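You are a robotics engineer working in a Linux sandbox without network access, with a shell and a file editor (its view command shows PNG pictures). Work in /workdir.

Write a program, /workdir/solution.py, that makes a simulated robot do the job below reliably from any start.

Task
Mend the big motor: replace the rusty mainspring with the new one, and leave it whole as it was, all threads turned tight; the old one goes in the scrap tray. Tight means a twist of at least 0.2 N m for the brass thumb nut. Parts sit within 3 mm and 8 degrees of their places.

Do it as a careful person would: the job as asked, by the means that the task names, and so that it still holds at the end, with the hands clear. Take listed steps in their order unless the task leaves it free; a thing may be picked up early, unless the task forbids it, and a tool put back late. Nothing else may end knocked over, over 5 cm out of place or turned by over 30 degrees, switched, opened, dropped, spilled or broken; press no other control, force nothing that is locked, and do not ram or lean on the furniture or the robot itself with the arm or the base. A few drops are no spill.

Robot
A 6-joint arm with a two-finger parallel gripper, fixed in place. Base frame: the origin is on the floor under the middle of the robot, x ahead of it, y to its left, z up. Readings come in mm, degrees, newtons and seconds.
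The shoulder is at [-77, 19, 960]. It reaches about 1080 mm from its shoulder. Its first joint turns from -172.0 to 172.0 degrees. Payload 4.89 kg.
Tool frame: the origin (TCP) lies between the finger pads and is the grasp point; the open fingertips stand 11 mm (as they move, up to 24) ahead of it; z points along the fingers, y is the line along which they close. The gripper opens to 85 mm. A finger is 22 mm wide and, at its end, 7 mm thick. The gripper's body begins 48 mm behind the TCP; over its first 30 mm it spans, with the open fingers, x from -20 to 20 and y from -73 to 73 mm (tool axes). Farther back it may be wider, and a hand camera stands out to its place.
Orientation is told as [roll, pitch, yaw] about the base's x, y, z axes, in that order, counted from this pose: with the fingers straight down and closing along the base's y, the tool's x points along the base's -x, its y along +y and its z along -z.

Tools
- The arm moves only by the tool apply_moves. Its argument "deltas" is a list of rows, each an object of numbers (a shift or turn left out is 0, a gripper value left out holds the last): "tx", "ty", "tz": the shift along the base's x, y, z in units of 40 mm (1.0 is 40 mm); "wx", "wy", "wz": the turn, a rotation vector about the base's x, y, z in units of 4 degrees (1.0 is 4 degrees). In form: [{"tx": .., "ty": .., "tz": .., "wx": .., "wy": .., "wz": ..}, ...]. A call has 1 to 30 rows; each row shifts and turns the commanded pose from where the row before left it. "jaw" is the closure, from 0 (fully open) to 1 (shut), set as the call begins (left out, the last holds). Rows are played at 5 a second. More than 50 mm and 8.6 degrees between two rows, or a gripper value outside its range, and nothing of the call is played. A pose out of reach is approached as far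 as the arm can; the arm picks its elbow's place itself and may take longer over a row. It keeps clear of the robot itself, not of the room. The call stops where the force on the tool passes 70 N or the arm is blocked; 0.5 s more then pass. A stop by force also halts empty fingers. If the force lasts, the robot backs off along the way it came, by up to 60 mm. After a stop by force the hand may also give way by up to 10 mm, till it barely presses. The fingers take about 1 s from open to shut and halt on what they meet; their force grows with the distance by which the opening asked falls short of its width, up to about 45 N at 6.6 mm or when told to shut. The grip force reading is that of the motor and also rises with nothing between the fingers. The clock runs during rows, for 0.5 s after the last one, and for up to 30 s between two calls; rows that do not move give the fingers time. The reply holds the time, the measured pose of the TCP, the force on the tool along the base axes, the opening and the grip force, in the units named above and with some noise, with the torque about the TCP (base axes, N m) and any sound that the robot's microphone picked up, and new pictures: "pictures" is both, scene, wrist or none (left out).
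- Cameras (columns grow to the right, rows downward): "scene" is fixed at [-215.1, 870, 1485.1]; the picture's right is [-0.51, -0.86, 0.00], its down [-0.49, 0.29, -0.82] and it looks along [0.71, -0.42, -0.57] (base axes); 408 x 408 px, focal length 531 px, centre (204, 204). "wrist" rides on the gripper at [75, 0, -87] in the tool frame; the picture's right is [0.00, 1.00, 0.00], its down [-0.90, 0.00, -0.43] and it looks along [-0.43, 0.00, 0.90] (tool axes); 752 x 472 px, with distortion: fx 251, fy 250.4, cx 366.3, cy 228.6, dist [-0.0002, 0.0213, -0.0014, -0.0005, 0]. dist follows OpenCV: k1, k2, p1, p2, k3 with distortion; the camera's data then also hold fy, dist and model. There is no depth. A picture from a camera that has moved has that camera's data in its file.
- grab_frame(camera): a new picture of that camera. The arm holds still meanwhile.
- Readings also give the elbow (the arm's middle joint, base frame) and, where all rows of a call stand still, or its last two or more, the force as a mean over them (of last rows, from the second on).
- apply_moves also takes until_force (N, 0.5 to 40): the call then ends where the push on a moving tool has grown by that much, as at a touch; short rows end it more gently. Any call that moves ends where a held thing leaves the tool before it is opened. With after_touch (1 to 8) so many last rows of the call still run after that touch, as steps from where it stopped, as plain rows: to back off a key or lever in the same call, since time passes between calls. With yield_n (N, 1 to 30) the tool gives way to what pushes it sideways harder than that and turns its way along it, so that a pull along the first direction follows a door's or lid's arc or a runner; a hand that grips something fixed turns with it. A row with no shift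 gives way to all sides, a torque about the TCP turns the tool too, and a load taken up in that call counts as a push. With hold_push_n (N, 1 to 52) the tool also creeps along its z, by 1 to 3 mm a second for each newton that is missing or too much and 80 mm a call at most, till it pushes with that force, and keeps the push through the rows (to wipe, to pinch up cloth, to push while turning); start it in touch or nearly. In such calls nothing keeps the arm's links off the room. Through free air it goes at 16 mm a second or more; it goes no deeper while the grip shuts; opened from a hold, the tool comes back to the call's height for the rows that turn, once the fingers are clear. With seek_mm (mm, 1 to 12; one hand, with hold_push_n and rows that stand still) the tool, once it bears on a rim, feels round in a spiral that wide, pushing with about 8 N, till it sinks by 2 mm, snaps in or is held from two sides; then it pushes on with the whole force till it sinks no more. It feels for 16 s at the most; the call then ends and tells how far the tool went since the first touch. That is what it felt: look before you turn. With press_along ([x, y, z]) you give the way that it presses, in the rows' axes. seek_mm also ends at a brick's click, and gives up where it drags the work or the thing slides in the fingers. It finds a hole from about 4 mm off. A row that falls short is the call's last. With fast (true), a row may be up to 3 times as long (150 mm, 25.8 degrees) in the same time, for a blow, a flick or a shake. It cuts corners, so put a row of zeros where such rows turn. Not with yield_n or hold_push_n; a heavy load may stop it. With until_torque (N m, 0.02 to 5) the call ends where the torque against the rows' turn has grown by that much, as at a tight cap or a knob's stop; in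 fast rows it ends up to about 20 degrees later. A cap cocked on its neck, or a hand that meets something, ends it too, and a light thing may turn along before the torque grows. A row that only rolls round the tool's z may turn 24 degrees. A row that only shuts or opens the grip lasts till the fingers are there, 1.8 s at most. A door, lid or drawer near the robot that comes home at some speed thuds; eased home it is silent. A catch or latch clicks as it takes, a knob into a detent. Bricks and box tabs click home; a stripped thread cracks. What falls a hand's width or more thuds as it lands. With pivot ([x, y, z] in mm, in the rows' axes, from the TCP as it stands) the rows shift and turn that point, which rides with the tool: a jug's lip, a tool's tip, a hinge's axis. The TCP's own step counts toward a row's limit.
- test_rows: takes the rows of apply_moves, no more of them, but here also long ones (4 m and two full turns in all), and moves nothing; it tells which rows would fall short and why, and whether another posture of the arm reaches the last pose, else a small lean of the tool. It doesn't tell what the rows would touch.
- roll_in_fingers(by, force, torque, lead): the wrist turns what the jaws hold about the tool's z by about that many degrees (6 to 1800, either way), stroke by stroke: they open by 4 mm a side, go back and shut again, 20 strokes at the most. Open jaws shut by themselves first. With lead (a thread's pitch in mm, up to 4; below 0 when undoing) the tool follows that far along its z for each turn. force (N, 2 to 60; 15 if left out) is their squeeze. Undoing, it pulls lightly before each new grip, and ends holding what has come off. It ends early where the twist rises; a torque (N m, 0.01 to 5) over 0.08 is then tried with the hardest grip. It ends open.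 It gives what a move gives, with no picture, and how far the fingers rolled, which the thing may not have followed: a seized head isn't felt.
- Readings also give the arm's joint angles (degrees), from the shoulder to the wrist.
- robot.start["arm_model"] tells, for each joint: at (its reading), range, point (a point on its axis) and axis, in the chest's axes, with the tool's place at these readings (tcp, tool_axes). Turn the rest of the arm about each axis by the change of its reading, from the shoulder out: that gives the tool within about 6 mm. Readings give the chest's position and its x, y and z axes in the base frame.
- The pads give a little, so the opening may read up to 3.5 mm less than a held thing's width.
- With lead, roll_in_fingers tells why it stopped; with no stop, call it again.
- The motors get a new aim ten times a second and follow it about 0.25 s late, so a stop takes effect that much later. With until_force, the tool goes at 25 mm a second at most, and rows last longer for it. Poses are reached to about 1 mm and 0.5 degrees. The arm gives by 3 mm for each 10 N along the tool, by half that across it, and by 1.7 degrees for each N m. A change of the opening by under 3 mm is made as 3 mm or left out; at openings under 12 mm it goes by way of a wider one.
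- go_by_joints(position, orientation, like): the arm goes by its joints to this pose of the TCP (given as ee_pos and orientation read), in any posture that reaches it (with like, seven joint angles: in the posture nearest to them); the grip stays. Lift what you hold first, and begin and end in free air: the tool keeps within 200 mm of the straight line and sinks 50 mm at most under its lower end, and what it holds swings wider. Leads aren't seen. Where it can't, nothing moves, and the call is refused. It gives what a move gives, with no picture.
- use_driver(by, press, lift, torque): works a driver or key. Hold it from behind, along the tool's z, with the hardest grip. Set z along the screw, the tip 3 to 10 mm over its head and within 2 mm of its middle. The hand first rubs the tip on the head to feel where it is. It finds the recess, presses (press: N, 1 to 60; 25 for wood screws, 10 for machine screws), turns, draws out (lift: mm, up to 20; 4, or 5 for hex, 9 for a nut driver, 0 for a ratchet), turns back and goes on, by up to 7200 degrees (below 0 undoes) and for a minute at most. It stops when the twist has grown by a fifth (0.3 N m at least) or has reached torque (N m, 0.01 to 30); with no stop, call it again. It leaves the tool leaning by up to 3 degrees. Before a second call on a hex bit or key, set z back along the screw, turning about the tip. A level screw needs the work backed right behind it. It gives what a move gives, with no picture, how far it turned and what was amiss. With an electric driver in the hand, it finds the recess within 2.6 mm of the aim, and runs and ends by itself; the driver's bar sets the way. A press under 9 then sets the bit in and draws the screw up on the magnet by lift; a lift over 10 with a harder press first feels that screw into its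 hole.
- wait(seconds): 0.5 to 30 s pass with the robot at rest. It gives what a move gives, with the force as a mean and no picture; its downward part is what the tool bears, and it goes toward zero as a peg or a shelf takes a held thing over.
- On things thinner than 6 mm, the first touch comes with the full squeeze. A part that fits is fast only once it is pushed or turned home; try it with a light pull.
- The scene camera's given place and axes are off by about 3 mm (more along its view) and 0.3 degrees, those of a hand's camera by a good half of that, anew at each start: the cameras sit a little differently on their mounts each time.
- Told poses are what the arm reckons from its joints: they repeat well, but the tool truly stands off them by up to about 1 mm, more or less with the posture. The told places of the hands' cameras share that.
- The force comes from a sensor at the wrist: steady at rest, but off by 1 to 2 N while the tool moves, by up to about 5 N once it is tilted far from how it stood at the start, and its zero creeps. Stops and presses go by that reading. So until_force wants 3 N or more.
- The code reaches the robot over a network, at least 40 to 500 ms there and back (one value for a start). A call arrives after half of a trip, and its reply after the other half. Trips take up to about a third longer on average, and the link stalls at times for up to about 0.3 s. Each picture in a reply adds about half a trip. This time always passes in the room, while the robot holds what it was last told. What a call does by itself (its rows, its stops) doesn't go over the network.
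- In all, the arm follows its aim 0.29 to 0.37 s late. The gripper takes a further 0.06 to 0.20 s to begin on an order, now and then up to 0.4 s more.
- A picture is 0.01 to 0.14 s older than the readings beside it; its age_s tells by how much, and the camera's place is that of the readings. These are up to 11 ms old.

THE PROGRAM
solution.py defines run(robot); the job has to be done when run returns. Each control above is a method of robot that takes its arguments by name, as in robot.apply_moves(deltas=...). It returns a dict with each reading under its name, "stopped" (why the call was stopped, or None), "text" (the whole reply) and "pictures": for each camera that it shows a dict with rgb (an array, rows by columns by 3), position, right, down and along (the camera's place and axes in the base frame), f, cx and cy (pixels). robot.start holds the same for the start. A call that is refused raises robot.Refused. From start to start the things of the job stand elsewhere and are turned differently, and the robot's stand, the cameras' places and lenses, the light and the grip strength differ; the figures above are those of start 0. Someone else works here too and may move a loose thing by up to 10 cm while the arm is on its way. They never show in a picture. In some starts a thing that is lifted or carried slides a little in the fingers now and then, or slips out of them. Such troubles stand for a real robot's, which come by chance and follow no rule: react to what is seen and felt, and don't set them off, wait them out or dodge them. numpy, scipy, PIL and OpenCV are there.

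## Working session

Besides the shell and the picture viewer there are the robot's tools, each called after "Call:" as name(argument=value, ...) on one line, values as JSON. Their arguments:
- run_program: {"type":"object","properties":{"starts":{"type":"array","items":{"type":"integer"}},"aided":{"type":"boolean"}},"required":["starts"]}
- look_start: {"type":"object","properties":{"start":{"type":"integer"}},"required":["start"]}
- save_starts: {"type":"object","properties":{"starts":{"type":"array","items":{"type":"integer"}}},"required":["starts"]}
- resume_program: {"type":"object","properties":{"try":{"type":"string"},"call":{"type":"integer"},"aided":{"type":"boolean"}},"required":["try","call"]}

Start 0 reads:
t: 0.0
ee_pos: [1.7, 560.4, 1095.6]
orientation: [-0.1, 0.0, 0.1]
force: [0.0, 0.0, 0.0]
moment: [0.0, 0.0, 0.0]
gripper_width: 85.3
grasp_force: 0.1
joint angles: [82.2, 7.8, 0.0, 88.5, 96.3, 90.0, 82.1]
elbow: [61.1, 58.0, 1381.1]
chest position: [0.1, -0.0, 960.0]
chest axes: [[1.0, 0.0, 0.0], [0.0, 1.0, 0.0], [0.0, 0.0, 1.0]]
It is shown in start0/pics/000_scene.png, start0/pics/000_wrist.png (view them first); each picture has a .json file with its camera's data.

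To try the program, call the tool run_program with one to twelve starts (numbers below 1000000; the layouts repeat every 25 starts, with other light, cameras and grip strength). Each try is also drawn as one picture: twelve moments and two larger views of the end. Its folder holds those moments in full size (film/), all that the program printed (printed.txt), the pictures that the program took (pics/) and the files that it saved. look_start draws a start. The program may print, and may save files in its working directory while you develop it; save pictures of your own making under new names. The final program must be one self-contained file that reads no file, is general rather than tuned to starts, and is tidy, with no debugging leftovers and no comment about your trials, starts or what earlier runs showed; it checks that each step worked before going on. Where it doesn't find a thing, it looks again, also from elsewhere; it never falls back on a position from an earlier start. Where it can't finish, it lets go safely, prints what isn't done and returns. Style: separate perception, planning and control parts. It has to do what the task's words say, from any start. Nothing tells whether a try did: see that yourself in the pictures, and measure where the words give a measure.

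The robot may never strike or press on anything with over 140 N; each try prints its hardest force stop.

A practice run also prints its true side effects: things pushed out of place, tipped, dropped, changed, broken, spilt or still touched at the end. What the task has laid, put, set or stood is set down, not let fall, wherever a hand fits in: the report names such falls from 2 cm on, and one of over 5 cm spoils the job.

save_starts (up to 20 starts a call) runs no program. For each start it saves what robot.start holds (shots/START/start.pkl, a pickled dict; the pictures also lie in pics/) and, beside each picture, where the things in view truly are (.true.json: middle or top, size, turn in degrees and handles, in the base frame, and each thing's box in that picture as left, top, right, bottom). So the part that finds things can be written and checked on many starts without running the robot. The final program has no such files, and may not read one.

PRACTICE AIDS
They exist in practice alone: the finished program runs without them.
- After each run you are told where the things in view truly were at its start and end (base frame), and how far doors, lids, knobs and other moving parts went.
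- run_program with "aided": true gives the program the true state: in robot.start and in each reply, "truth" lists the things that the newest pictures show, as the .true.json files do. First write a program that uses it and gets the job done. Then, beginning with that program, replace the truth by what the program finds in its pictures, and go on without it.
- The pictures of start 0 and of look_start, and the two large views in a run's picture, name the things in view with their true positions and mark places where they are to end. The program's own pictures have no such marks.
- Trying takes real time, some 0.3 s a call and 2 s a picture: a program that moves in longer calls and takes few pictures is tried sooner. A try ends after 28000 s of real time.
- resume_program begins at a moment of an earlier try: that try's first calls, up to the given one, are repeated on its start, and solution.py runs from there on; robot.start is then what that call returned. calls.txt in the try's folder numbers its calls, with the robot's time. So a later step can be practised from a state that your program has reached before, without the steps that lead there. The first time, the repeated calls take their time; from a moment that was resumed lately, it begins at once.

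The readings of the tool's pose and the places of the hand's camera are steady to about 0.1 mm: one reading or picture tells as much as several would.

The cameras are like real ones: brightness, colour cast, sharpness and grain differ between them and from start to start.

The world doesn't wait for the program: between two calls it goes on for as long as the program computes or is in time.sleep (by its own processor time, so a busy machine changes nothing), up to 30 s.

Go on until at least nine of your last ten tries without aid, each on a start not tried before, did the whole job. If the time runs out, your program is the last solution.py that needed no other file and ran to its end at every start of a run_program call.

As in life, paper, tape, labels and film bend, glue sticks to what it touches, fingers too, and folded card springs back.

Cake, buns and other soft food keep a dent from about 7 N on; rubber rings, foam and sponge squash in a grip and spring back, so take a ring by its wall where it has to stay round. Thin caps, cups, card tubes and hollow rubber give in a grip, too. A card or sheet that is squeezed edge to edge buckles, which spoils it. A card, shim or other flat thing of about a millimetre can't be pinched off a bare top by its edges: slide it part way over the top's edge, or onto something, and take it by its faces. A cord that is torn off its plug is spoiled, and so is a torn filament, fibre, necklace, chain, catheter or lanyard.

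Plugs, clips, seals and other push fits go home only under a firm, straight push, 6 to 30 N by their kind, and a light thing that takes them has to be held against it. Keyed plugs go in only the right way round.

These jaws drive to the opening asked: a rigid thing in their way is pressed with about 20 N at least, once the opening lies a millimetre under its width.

```bash
cd /workdir; ls -laR . | head -50; cat start0/pics/*.json; nproc; free -g; python3 -c "import cv2,scipy,numpy,sys;print(cv2.__version__,scipy.__version__,numpy.__version__,sys.version)"
```

```text
.:
total 16
drwxr-xr-x  4 agent agent 4096 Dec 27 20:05 .
drwxr-xr-x 22 root  root  4096 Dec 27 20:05 ..
drwxr-xr-x  2 agent agent 4096 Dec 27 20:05 pics
drwxr-xr-x  3 agent agent 4096 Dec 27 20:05 start0

./pics:
total 8
drwxr-xr-x 2 agent agent 4096 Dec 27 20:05 .
drwxr-xr-x 4 agent agent 4096 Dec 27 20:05 ..

./start0:
total 12
drwxr-xr-x 3 agent agent 4096 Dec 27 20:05 .
drwxr-xr-x 4 agent agent 4096 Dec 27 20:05 ..
drwxr-xr-x 2 agent agent 4096 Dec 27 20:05 pics

./start0/pics:
total 840
drwxr-xr-x 2 agent agent   4096 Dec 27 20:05 .
drwxr-xr-x 3 agent agent   4096 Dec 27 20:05 ..
-rw-r--r-- 1 agent agent    197 Jan  1  1970 000_scene.json
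-rw-r--r-- 1 agent agent 274134 Jan  1  1970 000_scene.png
-rw-r--r-- 1 agent agent    275 Jan  1  1970 000_wrist.json
-rw-r--r-- 1 agent agent 569118 Jan  1  1970 000_wrist.png
{"position": [-215.1, 870.0, 1485.1], "right": [-0.5106, -0.8598, 0.0], "down": [-0.4893, 0.2906, -0.8223], "along": [0.707, -0.4198, -0.5691], "f": 530.9, "cx": 204.0, "cy": 204.0, "age_s": 0.045}{"position": [-72.8, 561.1, 1181.9], "right": [-0.0009, 1.0, -0.0016], "down": [0.9025, 0.0015, 0.4307], "along": [0.4307, -0.0011, -0.9025], "f": 251.0, "cx": 366.3, "cy": 228.6, "fy": 250.4, "dist": [-0.0002, 0.0213, -0.0014, -0.0005, 0], "model": "radial", "age_s": 0.044}2
               total        used        free      shared  buff/cache   available
Mem:               3           0           3           0           0           3
Swap:              0           0           0
4.12.0 1.16.1 2.3.5 3.13.15 (main, Aug  5 2026, 12:25:43) [GCC 15.3.0]
```

View /workdir/start0/pics/000_scene.png

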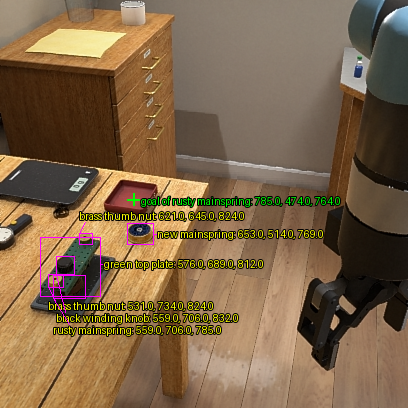

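View /workdir/start0/pics/000_wrist.png

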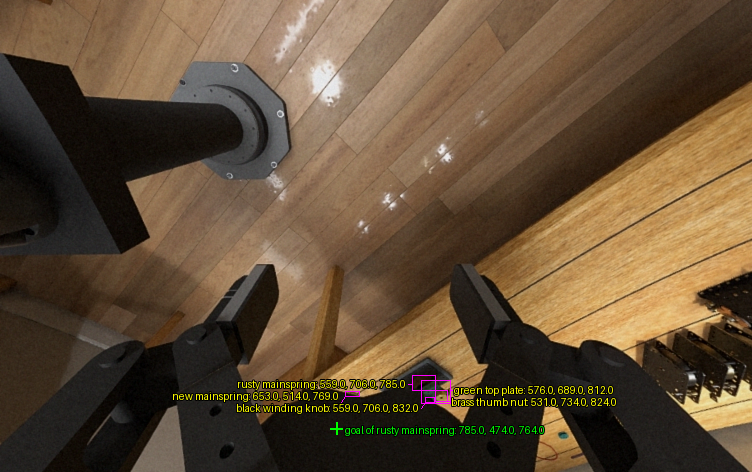

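Call:
save_starts(starts=[0,1,2,3,4,5,6,7,8,9,10,11,12,13,14,15,16,17,18,19])

```text
shots/0: start.pkl, pics/000_scene.true.json, pics/000_wrist.true.json
shots/1: start.pkl, pics/000_scene.true.json, pics/000_wrist.true.json
shots/2: start.pkl, pics/000_scene.true.json, pics/000_wrist.true.json
shots/3: start.pkl, pics/000_scene.true.json, pics/000_wrist.true.json
shots/4: start.pkl, pics/000_scene.true.json, pics/000_wrist.true.json
shots/5: start.pkl, pics/000_scene.true.json, pics/000_wrist.true.json
shots/6: start.pkl, pics/000_scene.true.json, pics/000_wrist.true.json
shots/7: start.pkl, pics/000_scene.true.json, pics/000_wrist.true.json
shots/8: start.pkl, pics/000_scene.true.json, pics/000_wrist.true.json
shots/9: start.pkl, pics/000_scene.true.json, pics/000_wrist.true.json
shots/10: start.pkl, pics/000_scene.true.json, pics/000_wrist.true.json
shots/11: start.pkl, pics/000_scene.true.json, pics/000_wrist.true.json
shots/12: start.pkl, pics/000_scene.true.json, pics/000_wrist.true.json
shots/13: start.pkl, pics/000_scene.true.json, pics/000_wrist.true.json
shots/14: start.pkl, pics/000_scene.true.json, pics/000_wrist.true.json
shots/15: start.pkl, pics/000_scene.true.json, pics/000_wrist.true.json
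shots/16: start.pkl, pics/000_scene.true.json, pics/000_wrist.true.json
shots/17: start.pkl, pics/000_scene.true.json, pics/000_wrist.true.json
shots/18: start.pkl, pics/000_scene.true.json, pics/000_wrist.true.json
shots/19: start.pkl, pics/000_scene.true.json, pics/000_wrist.true.json
```

Call:
look_start(start=1)

```text
t: 0.0
ee_pos: [51.7, 517.9, 1084.8]
orientation: [0.0, 0.0, 0.0]
force: [0.0, 0.0, 0.0]
moment: [0.0, 0.0, 0.0]
gripper_width: 85.3
grasp_force: 0.1
joint angles: [75.9, 1.7, 0.0, 96.8, 98.5, 90.0, 75.9]
elbow: [55.9, 14.0, 1385.0]
chest position: [0.1, 0.1, 960.1]
chest axes: [[1.0, 0.0, 0.0], [0.0, 1.0, 0.0], [0.0, 0.0, 1.0]]
pictures: runs/002_start1/pics/000_scene.png, runs/002_start1/pics/000_wrist.png
```

Call:
save_starts(starts=[20,21,22,23,24])

```text
shots/20: start.pkl, pics/000_scene.true.json, pics/000_wrist.true.json
shots/21: start.pkl, pics/000_scene.true.json, pics/000_wrist.true.json
shots/22: start.pkl, pics/000_scene.true.json, pics/000_wrist.true.json
shots/23: start.pkl, pics/000_scene.true.json, pics/000_wrist.true.json
shots/24: start.pkl, pics/000_scene.true.json, pics/000_wrist.true.json
```

```bash
cd /workdir; ls shots/0 shots/0/pics; cat shots/0/pics/000_scene.true.json; echo; cat shots/0/pics/000_wrist.true.json; python3 -c "
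import pickle
d=pickle.load(open('shots/0/start.pkl','rb'))
for k,v in d.items():
    if k=='pictures':
        for c,p in v.items(): print(c,{a:(b if a!='rgb' else b.shape) for a,b in p.items()})
    else: print(k,v)
"
```

```text
shots/0:
pics
start.pkl

shots/0/pics:
000_scene.json
000_scene.png
000_scene.true.json
000_wrist.json
000_wrist.png
000_wrist.true.json
{"time_s": 0.0, "things": [{"name": "new mainspring", "centre": [653.0, 514.0, 769.0], "size": [57.0, 57.0, 18.0], "yaw": -103.0, "tilt": 0, "foot_top_z": [760.0, 778.0], "box": [127, 223, 153, 244]}, {"name": "green top plate", "centre": [576.0, 689.0, 812.0], "size": [152.0, 51.0, 12.0], "yaw": -45.0, "tilt": 0, "foot_top_z": [806.0, 818.0], "box": [40, 237, 100, 296]}, {"name": "brass thumb nut", "centre": [531.0, 734.0, 824.0], "size": [25.0, 25.0, 13.0], "yaw": -45.0, "tilt": 0, "foot_top_z": [818.0, 831.0], "box": [48, 274, 63, 287]}, {"name": "brass thumb nut", "centre": [621.0, 645.0, 824.0], "size": [25.0, 25.0, 13.0], "yaw": -45.0, "tilt": 0, "foot_top_z": [818.0, 831.0], "box": [79, 233, 92, 244]}, {"name": "black winding knob", "centre": [559.0, 706.0, 832.0], "size": [30.0, 30.0, 19.0], "yaw": -45.0, "tilt": 0, "foot_top_z": [822.0, 841.0], "box": [56, 256, 74, 274]}, {"name": "rusty mainspring", "centre": [559.0, 706.0, 785.0], "size": [57.0, 57.0, 18.0], "yaw": -45.0, "tilt": 0, "foot_top_z": [776.0, 794.0], "box": [53, 275, 85, 298]}, {"name": "scrap tray", "top": [785.0, 474.0, 764.0], "size": [104.0, 90.0], "yaw": -45.0}]}
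{"time_s": 0.0, "things": [{"name": "new mainspring", "centre": [653.0, 514.0, 769.0], "size": [57.0, 57.0, 18.0], "yaw": -103.0, "tilt": 0, "foot_top_z": [760.0, 778.0], "box": [345, 391, 359, 396]}, {"name": "green top plate", "centre": [576.0, 689.0, 812.0], "size": [152.0, 51.0, 12.0], "yaw": -45.0, "tilt": 0, "foot_top_z": [806.0, 818.0], "box": [421, 380, 450, 403]}, {"name": "brass thumb nut", "centre": [531.0, 734.0, 824.0], "size": [25.0, 25.0, 13.0], "yaw": -45.0, "tilt": 0, "foot_top_z": [818.0, 831.0], "box": [435, 390, 447, 401]}, {"name": "brass thumb nut", "centre": [621.0, 645.0, 824.0], "size": [25.0, 25.0, 13.0], "yaw": -45.0, "tilt": 0, "foot_top_z": [818.0, 831.0]}, {"name": "black winding knob", "centre": [559.0, 706.0, 832.0], "size": [30.0, 30.0, 19.0], "yaw": -45.0, "tilt": 0, "foot_top_z": [822.0, 841.0], "box": [425, 397, 434, 402]}, {"name": "rusty mainspring", "centre": [559.0, 706.0, 785.0], "size": [57.0, 57.0, 18.0], "yaw": -45.0, "tilt": 0, "foot_top_z": [776.0, 794.0], "box": [412, 375, 435, 390]}, {"name": "scrap tray", "top": [785.0, 474.0, 764.0], "size": [104.0, 90.0], "yaw": -45.0}]}stopped None
text t: 0.0
ee_pos: [1.7, 560.4, 1095.6]
orientation: [-0.1, 0.0, 0.1]
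force: [0.0, 0.0, 0.0]
moment: [0.0, 0.0, 0.0]
gripper_width: 85.3
grasp_force: 0.1
joint angles: [82.2, 7.8, 0.0, 88.5, 96.3, 90.0, 82.1]
elbow: [61.1, 58.0, 1381.1]
chest position: [0.1, -0.0, 960.0]
chest axes: [[1.0, 0.0, 0.0], [0.0, 1.0, 0.0], [0.0, 0.0, 1.0]]
t 0.0
ee_pos [1.7, 560.4, 1095.6]
orientation [-0.1, 0.0, 0.1]
force [0.0, 0.0, 0.0]
moment [0.0, 0.0, 0.0]
gripper_width 85.3
grasp_force 0.1
joint angles [82.2, 7.8, 0.0, 88.5, 96.3, 90.0, 82.1]
elbow [61.1, 58.0, 1381.1]
chest position [0.1, -0.0, 960.0]
chest axes [[1.0, 0.0, 0.0], [0.0, 1.0, 0.0], [0.0, 0.0, 1.0]]
scene {'position': array([-215.1,  870. , 1485.1]), 'right': array([-0.5106, -0.8598,  0.    ]), 'down': array([-0.4893,  0.2906, -0.8223]), 'along': array([ 0.707 , -0.4198, -0.5691]), 'f': 530.9, 'cx': 204.0, 'cy': 204.0, 'age_s': 0.045, 'rgb': (408, 408, 3)}
wrist {'position': array([ -72.8,  561.1, 1181.9]), 'right': array([-9.0e-04,  1.0e+00, -1.6e-03]), 'down': array([0.9025, 0.0015, 0.4307]), 'along': array([ 0.4307, -0.0011, -0.9025]), 'f': 251.0, 'cx': 366.3, 'cy': 228.6, 'fy': 250.4, 'dist': array([-0.0002,  0.0213, -0.0014, -0.0005,  0.    ]), 'model': 'radial', 'age_s': 0.044, 'rgb': (472, 752, 3)}
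arm_model {'at': [82.2, 7.83, 0.0, 88.52, 96.28, 90.05, 82.15], 'range': [[-170.0, 170.0], [-95.0, 112.0], [0.0, 0.0], [2.0, 164.0], [-66.0, 273.0], [-170.0, 170.0], [-175.0, 175.0]], 'point': [[60.0, 0.0, 0.0], [-76.7, 18.7, 0.0], [-76.7, 18.7, 0.0], [60.9, 58.3, 421.0], [113.8, 444.3, 377.7], [-12.0, 461.5, 377.7], [1.6, 560.5, 277.6]], 'axis': [[0.0, 0.0, 1.0], [-0.9907, 0.1357, 0.0], [0.0, 0.0, 0.0], [-0.9907, 0.1357, 0.0], [0.9907, -0.1357, 0.0], [-0.1357, -0.9907, 0.0012], [0.0007, -0.0013, -1.0]], 'slides': [False, False, False, False, False, False, False], 'tcp': [1.7, 560.3, 135.5], 'tool_axes': [[-1.0, -0.0009, -0.0007], [-0.0009, 1.0, -0.0013], [0.0007, -0.0013, -1.0]]}
```

```bash
cd /workdir; python3 -c "
import pickle,json
for s in range(25):
    d=pickle.load(open(f'shots/{s}/start.pkl','rb'))
    print('==',s,d['ee_pos'],d['orientation'],d['joint angles'],d['chest position'],'scene',d['pictures']['scene']['position'],d['pictures']['scene']['f'],d['pictures']['scene']['rgb'].shape, 'wf',d['pictures']['wrist']['f'])
    t=json.load(open(f'shots/{s}/pics/000_scene.true.json'))
    for th in t['things']:
        print('   ',th['name'],th.get('centre',th.get('top')),th['size'],th['yaw'],th.get('foot_top_z'),th.get('box'))
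"
python3 -c "
from PIL import Image
import pickle
W=Image.new('RGB',(408*5,408*5))
for s in range(25):
    d=pickle.load(open(f'shots/{s}/start.pkl','rb'))
    W.paste(Image.fromarray(d['pictures']['scene']['rgb']).resize((408,408)),((s%5)*408,(s//5)*408))
W.save('pics/all_scene.png')
"
```

```text
== 0 [1.7, 560.4, 1095.6] [-0.1, 0.0, 0.1] [82.2, 7.8, 0.0, 88.5, 96.3, 90.0, 82.1] [0.1, -0.0, 960.0] scene [-215.1  870.  1485.1] 530.9 (408, 408, 3) wf 251.0
    new mainspring [653.0, 514.0, 769.0] [57.0, 57.0, 18.0] -103.0 [760.0, 778.0] [127, 223, 153, 244]
    green top plate [576.0, 689.0, 812.0] [152.0, 51.0, 12.0] -45.0 [806.0, 818.0] [40, 237, 100, 296]
    brass thumb nut [531.0, 734.0, 824.0] [25.0, 25.0, 13.0] -45.0 [818.0, 831.0] [48, 274, 63, 287]
    brass thumb nut [621.0, 645.0, 824.0] [25.0, 25.0, 13.0] -45.0 [818.0, 831.0] [79, 233, 92, 244]
    black winding knob [559.0, 706.0, 832.0] [30.0, 30.0, 19.0] -45.0 [822.0, 841.0] [56, 256, 74, 274]
    rusty mainspring [559.0, 706.0, 785.0] [57.0, 57.0, 18.0] -45.0 [776.0, 794.0] [53, 275, 85, 298]
    scrap tray [785.0, 474.0, 764.0] [104.0, 90.0] -45.0 None None
== 1 [51.7, 517.9, 1084.8] [0.0, 0.0, 0.0] [75.9, 1.7, 0.0, 96.8, 98.5, 90.0, 75.9] [0.1, 0.1, 960.1] scene [1186.6  459.7 1381.7] 399.7 (408, 408, 3) wf 251.0
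    new mainspring [662.0, 601.0, 769.0] [57.0, 57.0, 18.0] -107.0 [760.0, 778.0] [234, 277, 263, 305]
    brass train wheel [550.0, 716.0, 795.0] [41.0, 41.0, 38.0] -45.0 [776.0, 813.0] None
    green top plate [541.0, 725.0, 812.0] [152.0, 51.0, 12.0] -45.0 [806.0, 818.0] [266, 207, 322, 256]
    brass thumb nut [496.0, 770.0, 824.0] [25.0, 25.0, 13.0] -45.0 [818.0, 831.0] [304, 206, 316, 215]
    brass thumb nut [586.0, 680.0, 824.0] [25.0, 25.0, 13.0] -45.0 [818.0, 831.0] [275, 234, 287, 245]
    black winding knob [524.0, 742.0, 832.0] [30.0, 30.0, 19.0] -45.0 [822.0, 841.0] [294, 210, 309, 225]
    rusty mainspring [524.0, 742.0, 785.0] [57.0, 57.0, 18.0] -45.0 [776.0, 794.0] [294, 225, 312, 245]
    scrap tray [750.0, 509.0, 764.0] [104.0, 90.0] -45.0 None None
== 2 [557.4, 311.3, 1116.4] [0.0, -0.1, 0.1] [18.9, 10.7, 0.0, 82.1, 93.0, 90.0, 18.7] [0.1, 0.1, 960.0] scene [ 999.5 1025.3 1326.5] 527.2 (408, 408, 3) wf 251.0
    new mainspring [803.0, 557.0, 769.0] [57.0, 57.0, 18.0] -45.0 [760.0, 778.0] [144, 343, 188, 383]
    brass train wheel [656.0, 610.0, 795.0] [41.0, 41.0, 38.0] -45.0 [776.0, 813.0] [264, 324, 293, 348]
    green top plate [647.0, 619.0, 812.0] [152.0, 51.0, 12.0] -45.0 [806.0, 818.0] [229, 301, 348, 356]
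    brass thumb nut [602.0, 664.0, 824.0] [25.0, 25.0, 13.0] -45.0 [818.0, 831.0] [328, 319, 348, 338]
    brass thumb nut [692.0, 574.0, 824.0] [25.0, 25.0, 13.0] -45.0 [818.0, 831.0] [234, 301, 253, 319]
    black winding knob [630.0, 636.0, 832.0] [30.0, 30.0, 19.0] -45.0 [822.0, 841.0] [296, 308, 320, 333]
    rusty mainspring [630.0, 636.0, 785.0] [57.0, 57.0, 18.0] -45.0 [776.0, 794.0] [282, 328, 326, 366]
    scrap tray [856.0, 403.0, 764.0] [104.0, 90.0] -45.0 None None
== 3 [220.4, 471.0, 1033.8] [-0.1, 0.0, 0.0] [55.6, 0.4, 0.0, 105.8, 106.1, 90.0, 55.6] [-0.1, -0.0, 959.8] scene [  -7.8  554.5 1542.4] 500.3 (408, 408, 3) wf 251.0
    new mainspring [697.0, 513.0, 769.0] [57.0, 57.0, 18.0] -120.0 [760.0, 778.0] [169, 196, 198, 222]
    brass train wheel [620.0, 645.0, 795.0] [41.0, 41.0, 38.0] -45.0 [776.0, 813.0] None
    green top plate [612.0, 654.0, 812.0] [152.0, 51.0, 12.0] -45.0 [806.0, 818.0] [73, 201, 150, 267]
    brass thumb nut [567.0, 699.0, 824.0] [25.0, 25.0, 13.0] -45.0 [818.0, 831.0] [79, 242, 94, 255]
    brass thumb nut [657.0, 609.0, 824.0] [25.0, 25.0, 13.0] -45.0 [818.0, 831.0] [128, 202, 142, 214]
    black winding knob [595.0, 671.0, 832.0] [30.0, 30.0, 19.0] -45.0 [822.0, 841.0] [93, 225, 111, 243]
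    rusty mainspring [595.0, 671.0, 785.0] [57.0, 57.0, 18.0] -45.0 [776.0, 794.0] [92, 241, 122, 264]
    scrap tray [820.0, 438.0, 764.0] [104.0, 90.0] -45.0 None None
== 4 [310.8, 416.9, 1117.9] [0.0, 0.0, 0.0] [43.0, -3.2, 0.0, 96.7, 93.6, 90.0, 43.0] [0.1, -0.1, 960.0] scene [-169.8  434.  1213.8] 560.5 (408, 408, 3) wf 251.0
    new mainspring [645.0, 372.0, 769.0] [57.0, 57.0, 18.0] 150.0 [760.0, 778.0] [189, 285, 225, 312]
    brass train wheel [585.0, 539.0, 795.0] [41.0, 41.0, 38.0] -45.0 [776.0, 813.0] [91, 302, 113, 319]
    green top plate [576.0, 548.0, 812.0] [152.0, 51.0, 12.0] -45.0 [806.0, 818.0] [36, 274, 141, 329]
    brass thumb nut [531.0, 593.0, 824.0] [25.0, 25.0, 13.0] -45.0 [818.0, 831.0] [44, 298, 64, 314]
    brass thumb nut [621.0, 503.0, 824.0] [25.0, 25.0, 13.0] -45.0 [818.0, 831.0] [115, 269, 132, 282]
    black winding knob [559.0, 565.0, 832.0] [30.0, 30.0, 19.0] -45.0 [822.0, 841.0] [66, 282, 88, 303]
    rusty mainspring [559.0, 565.0, 785.0] [57.0, 57.0, 18.0] -45.0 [776.0, 794.0] [60, 311, 100, 337]
    scrap tray [785.0, 332.0, 764.0] [104.0, 90.0] -45.0 None None
== 5 [223.1, 468.2, 1076.0] [0.0, 0.0, 0.0] [55.1, -1.2, 0.0, 101.0, 99.8, 90.0, 55.1] [-0.2, -0.0, 960.3] scene [-292.8  470.7 1156.7] 560.5 (408, 408, 3) wf 251.0
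    new mainspring [513.0, 488.0, 769.0] [57.0, 57.0, 18.0] -87.0 [760.0, 778.0] [179, 299, 217, 325]
    ratchet wheel [453.0, 671.0, 804.0] [26.0, 26.0, 20.0] -45.0 [794.0, 813.0] [66, 307, 81, 317]
    brass train wheel [479.0, 645.0, 795.0] [41.0, 41.0, 38.0] -45.0 [776.0, 813.0] [81, 298, 107, 318]
    green top plate [470.0, 654.0, 812.0] [152.0, 51.0, 12.0] -45.0 [806.0, 818.0] [28, 276, 136, 322]
    brass thumb nut [425.0, 699.0, 824.0] [25.0, 25.0, 13.0] -45.0 [818.0, 831.0] [35, 293, 54, 307]
    brass thumb nut [515.0, 609.0, 824.0] [25.0, 25.0, 13.0] -45.0 [818.0, 831.0] [111, 270, 128, 282]
    black winding knob [453.0, 671.0, 832.0] [30.0, 30.0, 19.0] -45.0 [822.0, 841.0] [58, 279, 80, 299]
    rusty mainspring [453.0, 671.0, 785.0] [57.0, 57.0, 18.0] -45.0 [776.0, 794.0] [50, 309, 92, 333]
    scrap tray [679.0, 438.0, 764.0] [104.0, 90.0] -45.0 None None
    big clockwork motor [470.0, 654.0, 798.0] [170.0, 104.0, 76.0] -45.0 [760.0, 836.0] [17, 287, 151, 360]
== 6 [166.7, 460.8, 1057.7] [0.0, 0.0, 0.0] [60.5, -3.9, 0.0, 106.3, 102.4, 90.0, 60.5] [0.1, -0.1, 960.0] scene [ 518.2 -268.2 1399.6] 411.9 (408, 408, 3) wf 251.0
    new mainspring [619.0, 432.0, 769.0] [57.0, 57.0, 18.0] -56.0 [760.0, 778.0] [246, 265, 273, 288]
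    brass train wheel [620.0, 575.0, 795.0] [41.0, 41.0, 38.0] -45.0 [776.0, 813.0] [249, 226, 262, 237]
    green top plate [612.0, 583.0, 812.0] [152.0, 51.0, 12.0] -45.0 [806.0, 818.0] [225, 206, 284, 241]
    brass thumb nut [567.0, 628.0, 824.0] [25.0, 25.0, 13.0] -45.0 [818.0, 831.0] [231, 203, 241, 211]
    brass thumb nut [657.0, 538.0, 824.0] [25.0, 25.0, 13.0] -45.0 [818.0, 831.0] [269, 224, 280, 232]
    black winding knob [595.0, 600.0, 832.0] [30.0, 30.0, 19.0] -45.0 [822.0, 841.0] [241, 205, 253, 218]
    rusty mainspring [595.0, 600.0, 785.0] [57.0, 57.0, 18.0] -45.0 [776.0, 794.0] [234, 222, 254, 236]
    scrap tray [765.0, 383.0, 764.0] [104.0, 90.0] -129.0 None None
== 7 [560.1, 27.2, 1086.3] [-0.1, -0.1, 0.0] [-12.4, -0.7, 0.0, 99.1, 98.4, 90.1, -12.3] [0.1, 0.0, 960.2] scene [ 832.3 -285.4 1366.9] 494.3 (408, 408, 3) wf 251.0
    new mainspring [698.0, 509.0, 769.0] [57.0, 57.0, 18.0] 169.0 [760.0, 778.0] [258, 266, 288, 290]
    brass train wheel [620.0, 645.0, 795.0] [41.0, 41.0, 38.0] -45.0 [776.0, 813.0] None
    green top plate [612.0, 654.0, 812.0] [152.0, 51.0, 12.0] -45.0 [806.0, 818.0] [225, 198, 279, 238]
    brass thumb nut [567.0, 699.0, 824.0] [25.0, 25.0, 13.0] -45.0 [818.0, 831.0] [231, 195, 242, 204]
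    brass thumb nut [657.0, 609.0, 824.0] [25.0, 25.0, 13.0] -45.0 [818.0, 831.0] [260, 220, 272, 229]
    black winding knob [595.0, 671.0, 832.0] [30.0, 30.0, 19.0] -45.0 [822.0, 841.0] [239, 198, 252, 211]
    rusty mainspring [595.0, 671.0, 785.0] [57.0, 57.0, 18.0] -45.0 [776.0, 794.0] [232, 216, 249, 232]
    scrap tray [820.0, 438.0, 764.0] [104.0, 90.0] -45.0 None None
== 8 [154.7, 542.3, 1023.0] [0.0, 0.0, 0.0] [66.0, 8.0, 0.0, 99.1, 107.2, 90.0, 66.0] [-0.0, -0.0, 960.0] scene [ 607.7 1113.6 1524.9] 368.3 (408, 408, 3) wf 251.0
    new mainspring [830.0, 528.0, 769.0] [57.0, 57.0, 18.0] 133.0 [760.0, 778.0] [66, 261, 91, 283]
    green top plate [647.0, 619.0, 812.0] [152.0, 51.0, 12.0] -45.0 [806.0, 818.0] [120, 258, 185, 309]
    brass thumb nut [602.0, 664.0, 824.0] [25.0, 25.0, 13.0] -45.0 [818.0, 831.0] [168, 287, 179, 299]
    brass thumb nut [692.0, 574.0, 824.0] [25.0, 25.0, 13.0] -45.0 [818.0, 831.0] [125, 260, 137, 270]
    black winding knob [630.0, 636.0, 832.0] [30.0, 30.0, 19.0] -45.0 [822.0, 841.0] [152, 275, 167, 291]
    rusty mainspring [630.0, 636.0, 785.0] [57.0, 57.0, 18.0] -45.0 [776.0, 794.0] [148, 288, 171, 308]
    scrap tray [745.0, 432.0, 764.0] [104.0, 90.0] -48.0 None None
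== 9 [-2.2, 443.3, 1110.8] [0.0, 0.0, 0.0] [80.6, -8.7, 0.0, 102.7, 94.1, 90.0, 80.6] [0.0, -0.1, 960.0] scene [-289.9  482.5 1501.3] 560.5 (408, 408, 3) wf 251.0
    new mainspring [436.0, 607.0, 769.0] [57.0, 57.0, 18.0] 110.0 [760.0, 778.0] [185, 284, 217, 313]
    brass train wheel [514.0, 681.0, 795.0] [41.0, 41.0, 38.0] -45.0 [776.0, 813.0] [160, 248, 180, 264]
    green top plate [506.0, 689.0, 812.0] [152.0, 51.0, 12.0] -45.0 [806.0, 818.0] [122, 228, 204, 275]
    brass thumb nut [461.0, 734.0, 824.0] [25.0, 25.0, 13.0] -45.0 [818.0, 831.0] [127, 251, 141, 263]
    brass thumb nut [550.0, 645.0, 824.0] [25.0, 25.0, 13.0] -45.0 [818.0, 831.0] [185, 226, 198, 238]
    black winding knob [489.0, 706.0, 832.0] [30.0, 30.0, 19.0] -45.0 [822.0, 841.0] [144, 239, 161, 256]
    rusty mainspring [489.0, 706.0, 785.0] [57.0, 57.0, 18.0] -45.0 [776.0, 794.0] [140, 258, 169, 280]
    scrap tray [642.0, 544.0, 764.0] [104.0, 90.0] 99.0 None None
== 10 [282.7, 395.4, 1054.7] [0.0, 0.0, -0.1] [43.4, -6.6, 0.0, 109.2, 102.6, 90.0, 43.6] [-0.1, -0.1, 960.0] scene [ 549.5 -158.1 1536. ] 433.2 (408, 408, 3) wf 251.0
    new mainspring [678.0, 440.0, 769.0] [57.0, 57.0, 18.0] -135.0 [760.0, 778.0] [244, 259, 270, 284]
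    brass train wheel [620.0, 575.0, 795.0] [41.0, 41.0, 38.0] -45.0 [776.0, 813.0] None
    green top plate [612.0, 583.0, 812.0] [152.0, 51.0, 12.0] -45.0 [806.0, 818.0] [195, 190, 257, 235]
    brass thumb nut [567.0, 628.0, 824.0] [25.0, 25.0, 13.0] -45.0 [818.0, 831.0] [201, 190, 211, 199]
    brass thumb nut [657.0, 538.0, 824.0] [25.0, 25.0, 13.0] -45.0 [818.0, 831.0] [240, 215, 251, 226]
    black winding knob [595.0, 600.0, 832.0] [30.0, 30.0, 19.0] -45.0 [822.0, 841.0] [211, 194, 224, 208]
    rusty mainspring [595.0, 600.0, 785.0] [57.0, 57.0, 18.0] -45.0 [776.0, 794.0] [205, 207, 225, 226]
    scrap tray [820.0, 368.0, 764.0] [104.0, 90.0] -45.0 None None
== 11 [206.2, 521.6, 1116.4] [0.0, 0.0, 0.0] [60.0, 4.6, 0.0, 89.1, 93.7, 90.0, 60.0] [-0.0, 0.1, 960.0] scene [ 857.6 -171.1 1362.9] 461.7 (408, 408, 3) wf 251.0
    new mainspring [493.0, 786.0, 769.0] [57.0, 57.0, 18.0] -163.0 [760.0, 778.0] [212, 185, 235, 202]
    brass train wheel [620.0, 645.0, 795.0] [41.0, 41.0, 38.0] -45.0 [776.0, 813.0] None
    green top plate [612.0, 654.0, 812.0] [152.0, 51.0, 12.0] -45.0 [806.0, 818.0] [228, 194, 280, 238]
    brass thumb nut [567.0, 699.0, 824.0] [25.0, 25.0, 13.0] -45.0 [818.0, 831.0] [235, 191, 246, 200]
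    brass thumb nut [657.0, 609.0, 824.0] [25.0, 25.0, 13.0] -45.0 [818.0, 831.0] [261, 219, 273, 229]
    black winding knob [595.0, 671.0, 832.0] [30.0, 30.0, 19.0] -45.0 [822.0, 841.0] [241, 195, 255, 209]
    rusty mainspring [595.0, 671.0, 785.0] [57.0, 57.0, 18.0] -45.0 [776.0, 794.0] [234, 213, 257, 230]
    scrap tray [820.0, 438.0, 764.0] [104.0, 90.0] -45.0 None None
== 12 [548.5, 212.7, 1103.9] [-0.1, 0.0, 0.0] [9.0, 3.5, 0.0, 92.1, 95.6, 90.1, 9.0] [0.1, 0.0, 960.1] scene [-135.1  674.1 1331.2] 463.8 (408, 408, 3) wf 251.0
    new mainspring [677.0, 623.0, 769.0] [57.0, 57.0, 18.0] 41.0 [760.0, 778.0] [121, 244, 150, 267]
    brass train wheel [550.0, 716.0, 795.0] [41.0, 41.0, 38.0] -45.0 [776.0, 813.0] [84, 285, 103, 300]
    green top plate [541.0, 725.0, 812.0] [152.0, 51.0, 12.0] -45.0 [806.0, 818.0] [41, 259, 124, 319]
    brass thumb nut [496.0, 770.0, 824.0] [25.0, 25.0, 13.0] -45.0 [818.0, 831.0] [48, 293, 64, 307]
    brass thumb nut [586.0, 680.0, 824.0] [25.0, 25.0, 13.0] -45.0 [818.0, 831.0] [101, 255, 115, 267]
    black winding knob [524.0, 742.0, 832.0] [30.0, 30.0, 19.0] -45.0 [822.0, 841.0] [64, 275, 83, 295]
    rusty mainspring [524.0, 742.0, 785.0] [57.0, 57.0, 18.0] -45.0 [776.0, 794.0] [63, 297, 95, 321]
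    scrap tray [750.0, 509.0, 764.0] [104.0, 90.0] -45.0 None None
== 13 [637.3, 22.3, 1034.7] [0.0, 0.0, 0.0] [-11.2, 11.2, 0.0, 93.6, 104.8, 90.0, -11.2] [0.0, -0.0, 959.8] scene [  65.4  524.7 1578.1] 397.3 (408, 408, 3) wf 251.0
    new mainspring [705.0, 558.0, 769.0] [57.0, 57.0, 18.0] -50.0 [760.0, 778.0] [120, 198, 143, 219]
    green top plate [541.0, 654.0, 812.0] [152.0, 51.0, 12.0] -45.0 [806.0, 818.0] [61, 231, 125, 296]
    brass thumb nut [496.0, 699.0, 824.0] [25.0, 25.0, 13.0] -45.0 [818.0, 831.0] [66, 275, 79, 288]
    brass thumb nut [586.0, 609.0, 824.0] [25.0, 25.0, 13.0] -45.0 [818.0, 831.0] [106, 232, 117, 243]
    black winding knob [524.0, 671.0, 832.0] [30.0, 30.0, 19.0] -45.0 [822.0, 841.0] [77, 258, 93, 274]
    rusty mainspring [524.0, 671.0, 785.0] [57.0, 57.0, 18.0] -45.0 [776.0, 794.0] [77, 270, 104, 290]
    scrap tray [643.0, 451.0, 764.0] [104.0, 90.0] 65.0 None None
== 14 [553.1, -88.2, 1091.7] [0.0, 0.1, 0.0] [-25.7, -0.8, 0.0, 98.2, 97.4, 90.0, -25.6] [-0.2, 0.1, 959.9] scene [ 766.2 -196.5 1602.7] 479.0 (408, 408, 3) wf 251.0
    new mainspring [669.0, 348.0, 769.0] [57.0, 57.0, 18.0] -119.0 [760.0, 778.0] [235, 229, 263, 256]
    brass train wheel [620.0, 504.0, 795.0] [41.0, 41.0, 38.0] -45.0 [776.0, 813.0] None
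    green top plate [611.0, 513.0, 812.0] [152.0, 51.0, 12.0] -45.0 [806.0, 818.0] [222, 138, 274, 195]
    brass thumb nut [567.0, 558.0, 824.0] [25.0, 25.0, 13.0] -45.0 [818.0, 831.0] [229, 137, 240, 148]
    brass thumb nut [656.0, 468.0, 824.0] [25.0, 25.0, 13.0] -45.0 [818.0, 831.0] [256, 175, 268, 187]
    black winding knob [594.0, 530.0, 832.0] [30.0, 30.0, 19.0] -45.0 [822.0, 841.0] [236, 145, 249, 160]
    rusty mainspring [594.0, 530.0, 785.0] [57.0, 57.0, 18.0] -45.0 [776.0, 794.0] [228, 160, 247, 178]
    scrap tray [820.0, 297.0, 764.0] [104.0, 90.0] -45.0 None None
== 15 [375.6, 501.0, 1067.5] [-0.1, 0.0, 0.1] [44.7, 12.3, 0.0, 87.3, 99.6, 90.0, 44.7] [0.1, 0.1, 959.8] scene [ 715.2 -168.1 1434.6] 511.1 (408, 408, 3) wf 251.0
    new mainspring [580.0, 525.0, 769.0] [57.0, 57.0, 18.0] 56.0 [760.0, 778.0] [179, 260, 210, 287]
    brass train wheel [620.0, 645.0, 795.0] [41.0, 41.0, 38.0] -45.0 [776.0, 813.0] None
    green top plate [612.0, 654.0, 812.0] [152.0, 51.0, 12.0] -45.0 [806.0, 818.0] [190, 192, 255, 242]
    brass thumb nut [567.0, 699.0, 824.0] [25.0, 25.0, 13.0] -45.0 [818.0, 831.0] [197, 190, 209, 200]
    brass thumb nut [657.0, 609.0, 824.0] [25.0, 25.0, 13.0] -45.0 [818.0, 831.0] [235, 220, 248, 231]
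    black winding knob [595.0, 671.0, 832.0] [30.0, 30.0, 19.0] -45.0 [822.0, 841.0] [207, 195, 222, 210]
    rusty mainspring [595.0, 671.0, 785.0] [57.0, 57.0, 18.0] -45.0 [776.0, 794.0] [200, 215, 220, 232]
    scrap tray [820.0, 438.0, 764.0] [104.0, 90.0] -45.0 None None
    big clockwork motor [612.0, 654.0, 798.0] [170.0, 104.0, 76.0] -45.0 [760.0, 836.0] [178, 211, 266, 266]
== 16 [393.2, 273.8, 1118.7] [0.0, 0.0, 0.1] [21.3, -11.1, 0.0, 103.5, 92.4, 90.0, 21.2] [0.3, -0.1, 959.9] scene [ 822.1  -42.5 1532.4] 422.7 (408, 408, 3) wf 251.0
    new mainspring [833.0, 511.0, 769.0] [57.0, 57.0, 18.0] 71.0 [760.0, 778.0] [310, 269, 339, 296]
    brass train wheel [656.0, 610.0, 795.0] [41.0, 41.0, 38.0] -45.0 [776.0, 813.0] None
    green top plate [647.0, 619.0, 812.0] [152.0, 51.0, 12.0] -45.0 [806.0, 818.0] [241, 181, 288, 234]
    brass thumb nut [602.0, 664.0, 824.0] [25.0, 25.0, 13.0] -45.0 [818.0, 831.0] [248, 179, 259, 188]
    brass thumb nut [692.0, 574.0, 824.0] [25.0, 25.0, 13.0] -45.0 [818.0, 831.0] [270, 216, 282, 227]
    black winding knob [630.0, 636.0, 832.0] [30.0, 30.0, 19.0] -45.0 [822.0, 841.0] [254, 186, 267, 201]
    rusty mainspring [630.0, 636.0, 785.0] [57.0, 57.0, 18.0] -45.0 [776.0, 794.0] [246, 202, 268, 218]
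    scrap tray [749.0, 407.0, 764.0] [104.0, 90.0] 52.0 None None
== 17 [462.5, 333.9, 1091.0] [0.0, 0.0, 0.0] [24.8, 2.3, 0.0, 95.3, 97.6, 90.0, 24.8] [-0.0, -0.0, 960.0] scene [ 838.2 -281.1 1367.1] 557.0 (408, 408, 3) wf 251.0
    new mainspring [711.0, 367.0, 769.0] [57.0, 57.0, 18.0] -148.0 [760.0, 778.0] [209, 294, 247, 327]
    brass train wheel [656.0, 539.0, 795.0] [41.0, 41.0, 38.0] -45.0 [776.0, 813.0] None
    green top plate [647.0, 548.0, 812.0] [152.0, 51.0, 12.0] -45.0 [806.0, 818.0] [183, 195, 251, 247]
    brass thumb nut [602.0, 593.0, 824.0] [25.0, 25.0, 13.0] -45.0 [818.0, 831.0] [191, 192, 205, 202]
    brass thumb nut [692.0, 503.0, 824.0] [25.0, 25.0, 13.0] -45.0 [818.0, 831.0] [228, 223, 243, 236]
    black winding knob [630.0, 565.0, 832.0] [30.0, 30.0, 19.0] -45.0 [822.0, 841.0] [201, 196, 217, 213]
    rusty mainspring [630.0, 565.0, 785.0] [57.0, 57.0, 18.0] -45.0 [776.0, 794.0] [193, 217, 221, 238]
    scrap tray [856.0, 332.0, 764.0] [104.0, 90.0] -45.0 None None
    big clockwork motor [647.0, 548.0, 798.0] [170.0, 104.0, 76.0] -45.0 [760.0, 836.0] [170, 203, 264, 274]
== 18 [252.5, 539.2, 1094.8] [0.0, 0.0, 0.0] [56.8, 9.1, 0.0, 87.2, 96.3, 90.0, 56.8] [0.1, 0.1, 959.9] scene [ 426.9 1158.4 1339.2] 465.3 (408, 408, 3) wf 251.0
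    new mainspring [647.0, 530.0, 769.0] [57.0, 57.0, 18.0] 58.0 [760.0, 778.0] [93, 259, 126, 287]
    brass train wheel [550.0, 645.0, 795.0] [41.0, 41.0, 38.0] -45.0 [776.0, 813.0] None
    green top plate [541.0, 654.0, 812.0] [152.0, 51.0, 12.0] -45.0 [806.0, 818.0] [113, 274, 198, 351]
    brass thumb nut [496.0, 699.0, 824.0] [25.0, 25.0, 13.0] -45.0 [818.0, 831.0] [170, 318, 188, 336]
    brass thumb nut [586.0, 609.0, 824.0] [25.0, 25.0, 13.0] -45.0 [818.0, 831.0] [122, 273, 138, 288]
    black winding knob [524.0, 671.0, 832.0] [30.0, 30.0, 19.0] -45.0 [822.0, 841.0] [152, 298, 173, 321]
    rusty mainspring [524.0, 671.0, 785.0] [57.0, 57.0, 18.0] -45.0 [776.0, 794.0] [145, 327, 176, 350]
    scrap tray [750.0, 438.0, 764.0] [104.0, 90.0] -45.0 None None
    big clockwork motor [541.0, 654.0, 798.0] [170.0, 104.0, 76.0] -45.0 [760.0, 836.0] [100, 279, 214, 383]
== 19 [203.0, 419.4, 1033.8] [0.0, 0.0, 0.0] [53.6, -7.5, 0.0, 113.1, 105.6, 90.0, 53.6] [0.1, -0.0, 959.9] scene [ 691.1  -54.7 1589.1] 485.3 (408, 408, 3) wf 251.0
    new mainspring [611.0, 413.0, 769.0] [57.0, 57.0, 18.0] -110.0 [760.0, 778.0] [240, 267, 271, 298]
    brass train wheel [550.0, 575.0, 795.0] [41.0, 41.0, 38.0] -45.0 [776.0, 813.0] None
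    green top plate [541.0, 583.0, 812.0] [152.0, 51.0, 12.0] -45.0 [806.0, 818.0] [225, 164, 280, 226]
    brass thumb nut [496.0, 628.0, 824.0] [25.0, 25.0, 13.0] -45.0 [818.0, 831.0] [233, 162, 245, 174]
    brass thumb nut [586.0, 538.0, 824.0] [25.0, 25.0, 13.0] -45.0 [818.0, 831.0] [260, 205, 273, 217]
    black winding knob [524.0, 600.0, 832.0] [30.0, 30.0, 19.0] -45.0 [822.0, 841.0] [240, 171, 254, 187]
    rusty mainspring [524.0, 600.0, 785.0] [57.0, 57.0, 18.0] -45.0 [776.0, 794.0] [232, 188, 254, 207]
    scrap tray [750.0, 368.0, 764.0] [104.0, 90.0] -45.0 None None
== 20 [490.4, 204.0, 1109.4] [0.0, 0.0, 0.0] [9.0, -4.5, 0.0, 99.3, 94.7, 90.0, 9.0] [0.0, -0.1, 959.8] scene [ 726.5  940.8 1506.3] 472.4 (408, 408, 3) wf 251.0
    new mainspring [726.0, 517.0, 769.0] [57.0, 57.0, 18.0] 179.0 [760.0, 778.0] [125, 311, 159, 345]
    brass train wheel [585.0, 610.0, 795.0] [41.0, 41.0, 38.0] -45.0 [776.0, 813.0] [226, 336, 247, 359]
    green top plate [576.0, 619.0, 812.0] [152.0, 51.0, 12.0] -45.0 [806.0, 818.0] [194, 312, 296, 386]
    brass thumb nut [531.0, 664.0, 824.0] [25.0, 25.0, 13.0] -45.0 [818.0, 831.0] [274, 353, 291, 371]
    brass thumb nut [621.0, 574.0, 824.0] [25.0, 25.0, 13.0] -45.0 [818.0, 831.0] [201, 316, 217, 333]
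    black winding knob [559.0, 636.0, 832.0] [30.0, 30.0, 19.0] -45.0 [822.0, 841.0] [249, 337, 269, 360]
    rusty mainspring [559.0, 636.0, 785.0] [57.0, 57.0, 18.0] -45.0 [776.0, 794.0] [238, 351, 273, 382]
    scrap tray [785.0, 403.0, 764.0] [104.0, 90.0] -45.0 None None
== 21 [200.9, 594.3, 1044.7] [0.0, 0.0, 0.1] [64.0, 15.4, 0.0, 86.9, 102.3, 90.0, 63.9] [-0.1, 0.1, 960.1] scene [ 570.3  -79.3 1595.7] 403.7 (408, 408, 3) wf 251.0
    new mainspring [739.0, 440.0, 769.0] [57.0, 57.0, 18.0] 13.0 [760.0, 778.0] [268, 242, 293, 266]
    brass train wheel [656.0, 539.0, 795.0] [41.0, 41.0, 38.0] -45.0 [776.0, 813.0] None
    green top plate [647.0, 548.0, 812.0] [152.0, 51.0, 12.0] -45.0 [806.0, 818.0] [215, 183, 273, 231]
    brass thumb nut [602.0, 593.0, 824.0] [25.0, 25.0, 13.0] -45.0 [818.0, 831.0] [220, 184, 230, 193]
    brass thumb nut [692.0, 503.0, 824.0] [25.0, 25.0, 13.0] -45.0 [818.0, 831.0] [258, 212, 268, 223]
    black winding knob [630.0, 565.0, 832.0] [30.0, 30.0, 19.0] -45.0 [822.0, 841.0] [231, 189, 243, 203]
    rusty mainspring [630.0, 565.0, 785.0] [57.0, 57.0, 18.0] -45.0 [776.0, 794.0] [224, 201, 244, 219]
    scrap tray [824.0, 352.0, 764.0] [104.0, 90.0] 43.0 None None
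== 22 [556.2, 67.2, 1062.3] [-0.1, 0.0, 0.0] [-7.8, -0.2, 0.0, 102.0, 101.9, 90.1, -7.8] [-0.0, 0.2, 960.1] scene [ 779.3 -117.  1532.3] 509.2 (408, 408, 3) wf 251.0
    new mainspring [532.0, 752.0, 769.0] [57.0, 57.0, 18.0] 95.0 [760.0, 778.0] [209, 154, 235, 175]
    ratchet wheel [594.0, 601.0, 804.0] [26.0, 26.0, 20.0] -45.0 [794.0, 813.0] None
    brass train wheel [620.0, 575.0, 795.0] [41.0, 41.0, 38.0] -45.0 [776.0, 813.0] None
    green top plate [611.0, 584.0, 812.0] [152.0, 51.0, 12.0] -45.0 [806.0, 818.0] [207, 179, 267, 239]
    brass thumb nut [566.0, 628.0, 824.0] [25.0, 25.0, 13.0] -45.0 [818.0, 831.0] [215, 178, 227, 189]
    brass thumb nut [656.0, 539.0, 824.0] [25.0, 25.0, 13.0] -45.0 [818.0, 831.0] [246, 217, 259, 230]
    black winding knob [594.0, 601.0, 832.0] [30.0, 30.0, 19.0] -45.0 [822.0, 841.0] [223, 185, 238, 202]
    rusty mainspring [594.0, 601.0, 785.0] [57.0, 57.0, 18.0] -45.0 [776.0, 794.0] [215, 204, 231, 223]
    scrap tray [820.0, 368.0, 764.0] [104.0, 90.0] -45.0 None None
== 23 [560.1, 9.3, 1035.0] [0.0, 0.0, -0.1] [-14.5, 0.7, 0.0, 105.3, 106.0, 90.0, -14.4] [0.1, 0.0, 960.0] scene [ -70.1  359.4 1438.6] 406.9 (408, 408, 3) wf 251.0
    new mainspring [521.0, 525.0, 769.0] [57.0, 57.0, 18.0] 2.0 [760.0, 778.0] [91, 284, 120, 310]
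    brass train wheel [620.0, 575.0, 795.0] [41.0, 41.0, 38.0] -45.0 [776.0, 813.0] [78, 250, 96, 264]
    green top plate [612.0, 583.0, 812.0] [152.0, 51.0, 12.0] -45.0 [806.0, 818.0] [44, 231, 115, 279]
    brass thumb nut [567.0, 628.0, 824.0] [25.0, 25.0, 13.0] -45.0 [818.0, 831.0] [48, 258, 61, 269]
    brass thumb nut [657.0, 538.0, 824.0] [25.0, 25.0, 13.0] -45.0 [818.0, 831.0] [97, 229, 109, 239]
    black winding knob [595.0, 600.0, 832.0] [30.0, 30.0, 19.0] -45.0 [822.0, 841.0] [62, 245, 78, 260]
    rusty mainspring [595.0, 600.0, 785.0] [57.0, 57.0, 18.0] -45.0 [776.0, 794.0] [62, 262, 88, 280]
    scrap tray [820.0, 368.0, 764.0] [104.0, 90.0] -45.0 None None
== 24 [509.8, 356.1, 1072.8] [0.0, 0.0, 0.0] [24.9, 9.6, 0.0, 89.7, 99.4, 90.0, 24.9] [0.2, 0.0, 959.9] scene [ 743.3  991.1 1413.3] 547.7 (408, 408, 3) wf 251.0
    new mainspring [695.0, 487.0, 769.0] [57.0, 57.0, 18.0] 77.0 [760.0, 778.0] [110, 302, 151, 341]
    brass train wheel [550.0, 575.0, 795.0] [41.0, 41.0, 38.0] -45.0 [776.0, 813.0] [234, 320, 260, 346]
    green top plate [541.0, 583.0, 812.0] [152.0, 51.0, 12.0] -45.0 [806.0, 818.0] [196, 292, 317, 369]
    brass thumb nut [496.0, 628.0, 824.0] [25.0, 25.0, 13.0] -45.0 [818.0, 831.0] [292, 331, 312, 351]
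    brass thumb nut [586.0, 538.0, 824.0] [25.0, 25.0, 13.0] -45.0 [818.0, 831.0] [204, 295, 223, 313]
    black winding knob [524.0, 600.0, 832.0] [30.0, 30.0, 19.0] -45.0 [822.0, 841.0] [262, 314, 286, 340]
    rusty mainspring [524.0, 600.0, 785.0] [57.0, 57.0, 18.0] -45.0 [776.0, 794.0] [248, 342, 292, 371]
    scrap tray [750.0, 368.0, 764.0] [104.0, 90.0] -45.0 None None
    big clockwork motor [541.0, 583.0, 798.0] [170.0, 104.0, 76.0] -45.0 [760.0, 836.0] [183, 302, 324, 406]
    scrap tray [750.0, 368.0, 772.0] [115.0, 100.0, 24.0] -45.0 [760.0, 784.0] [33, 234, 127, 305]
```

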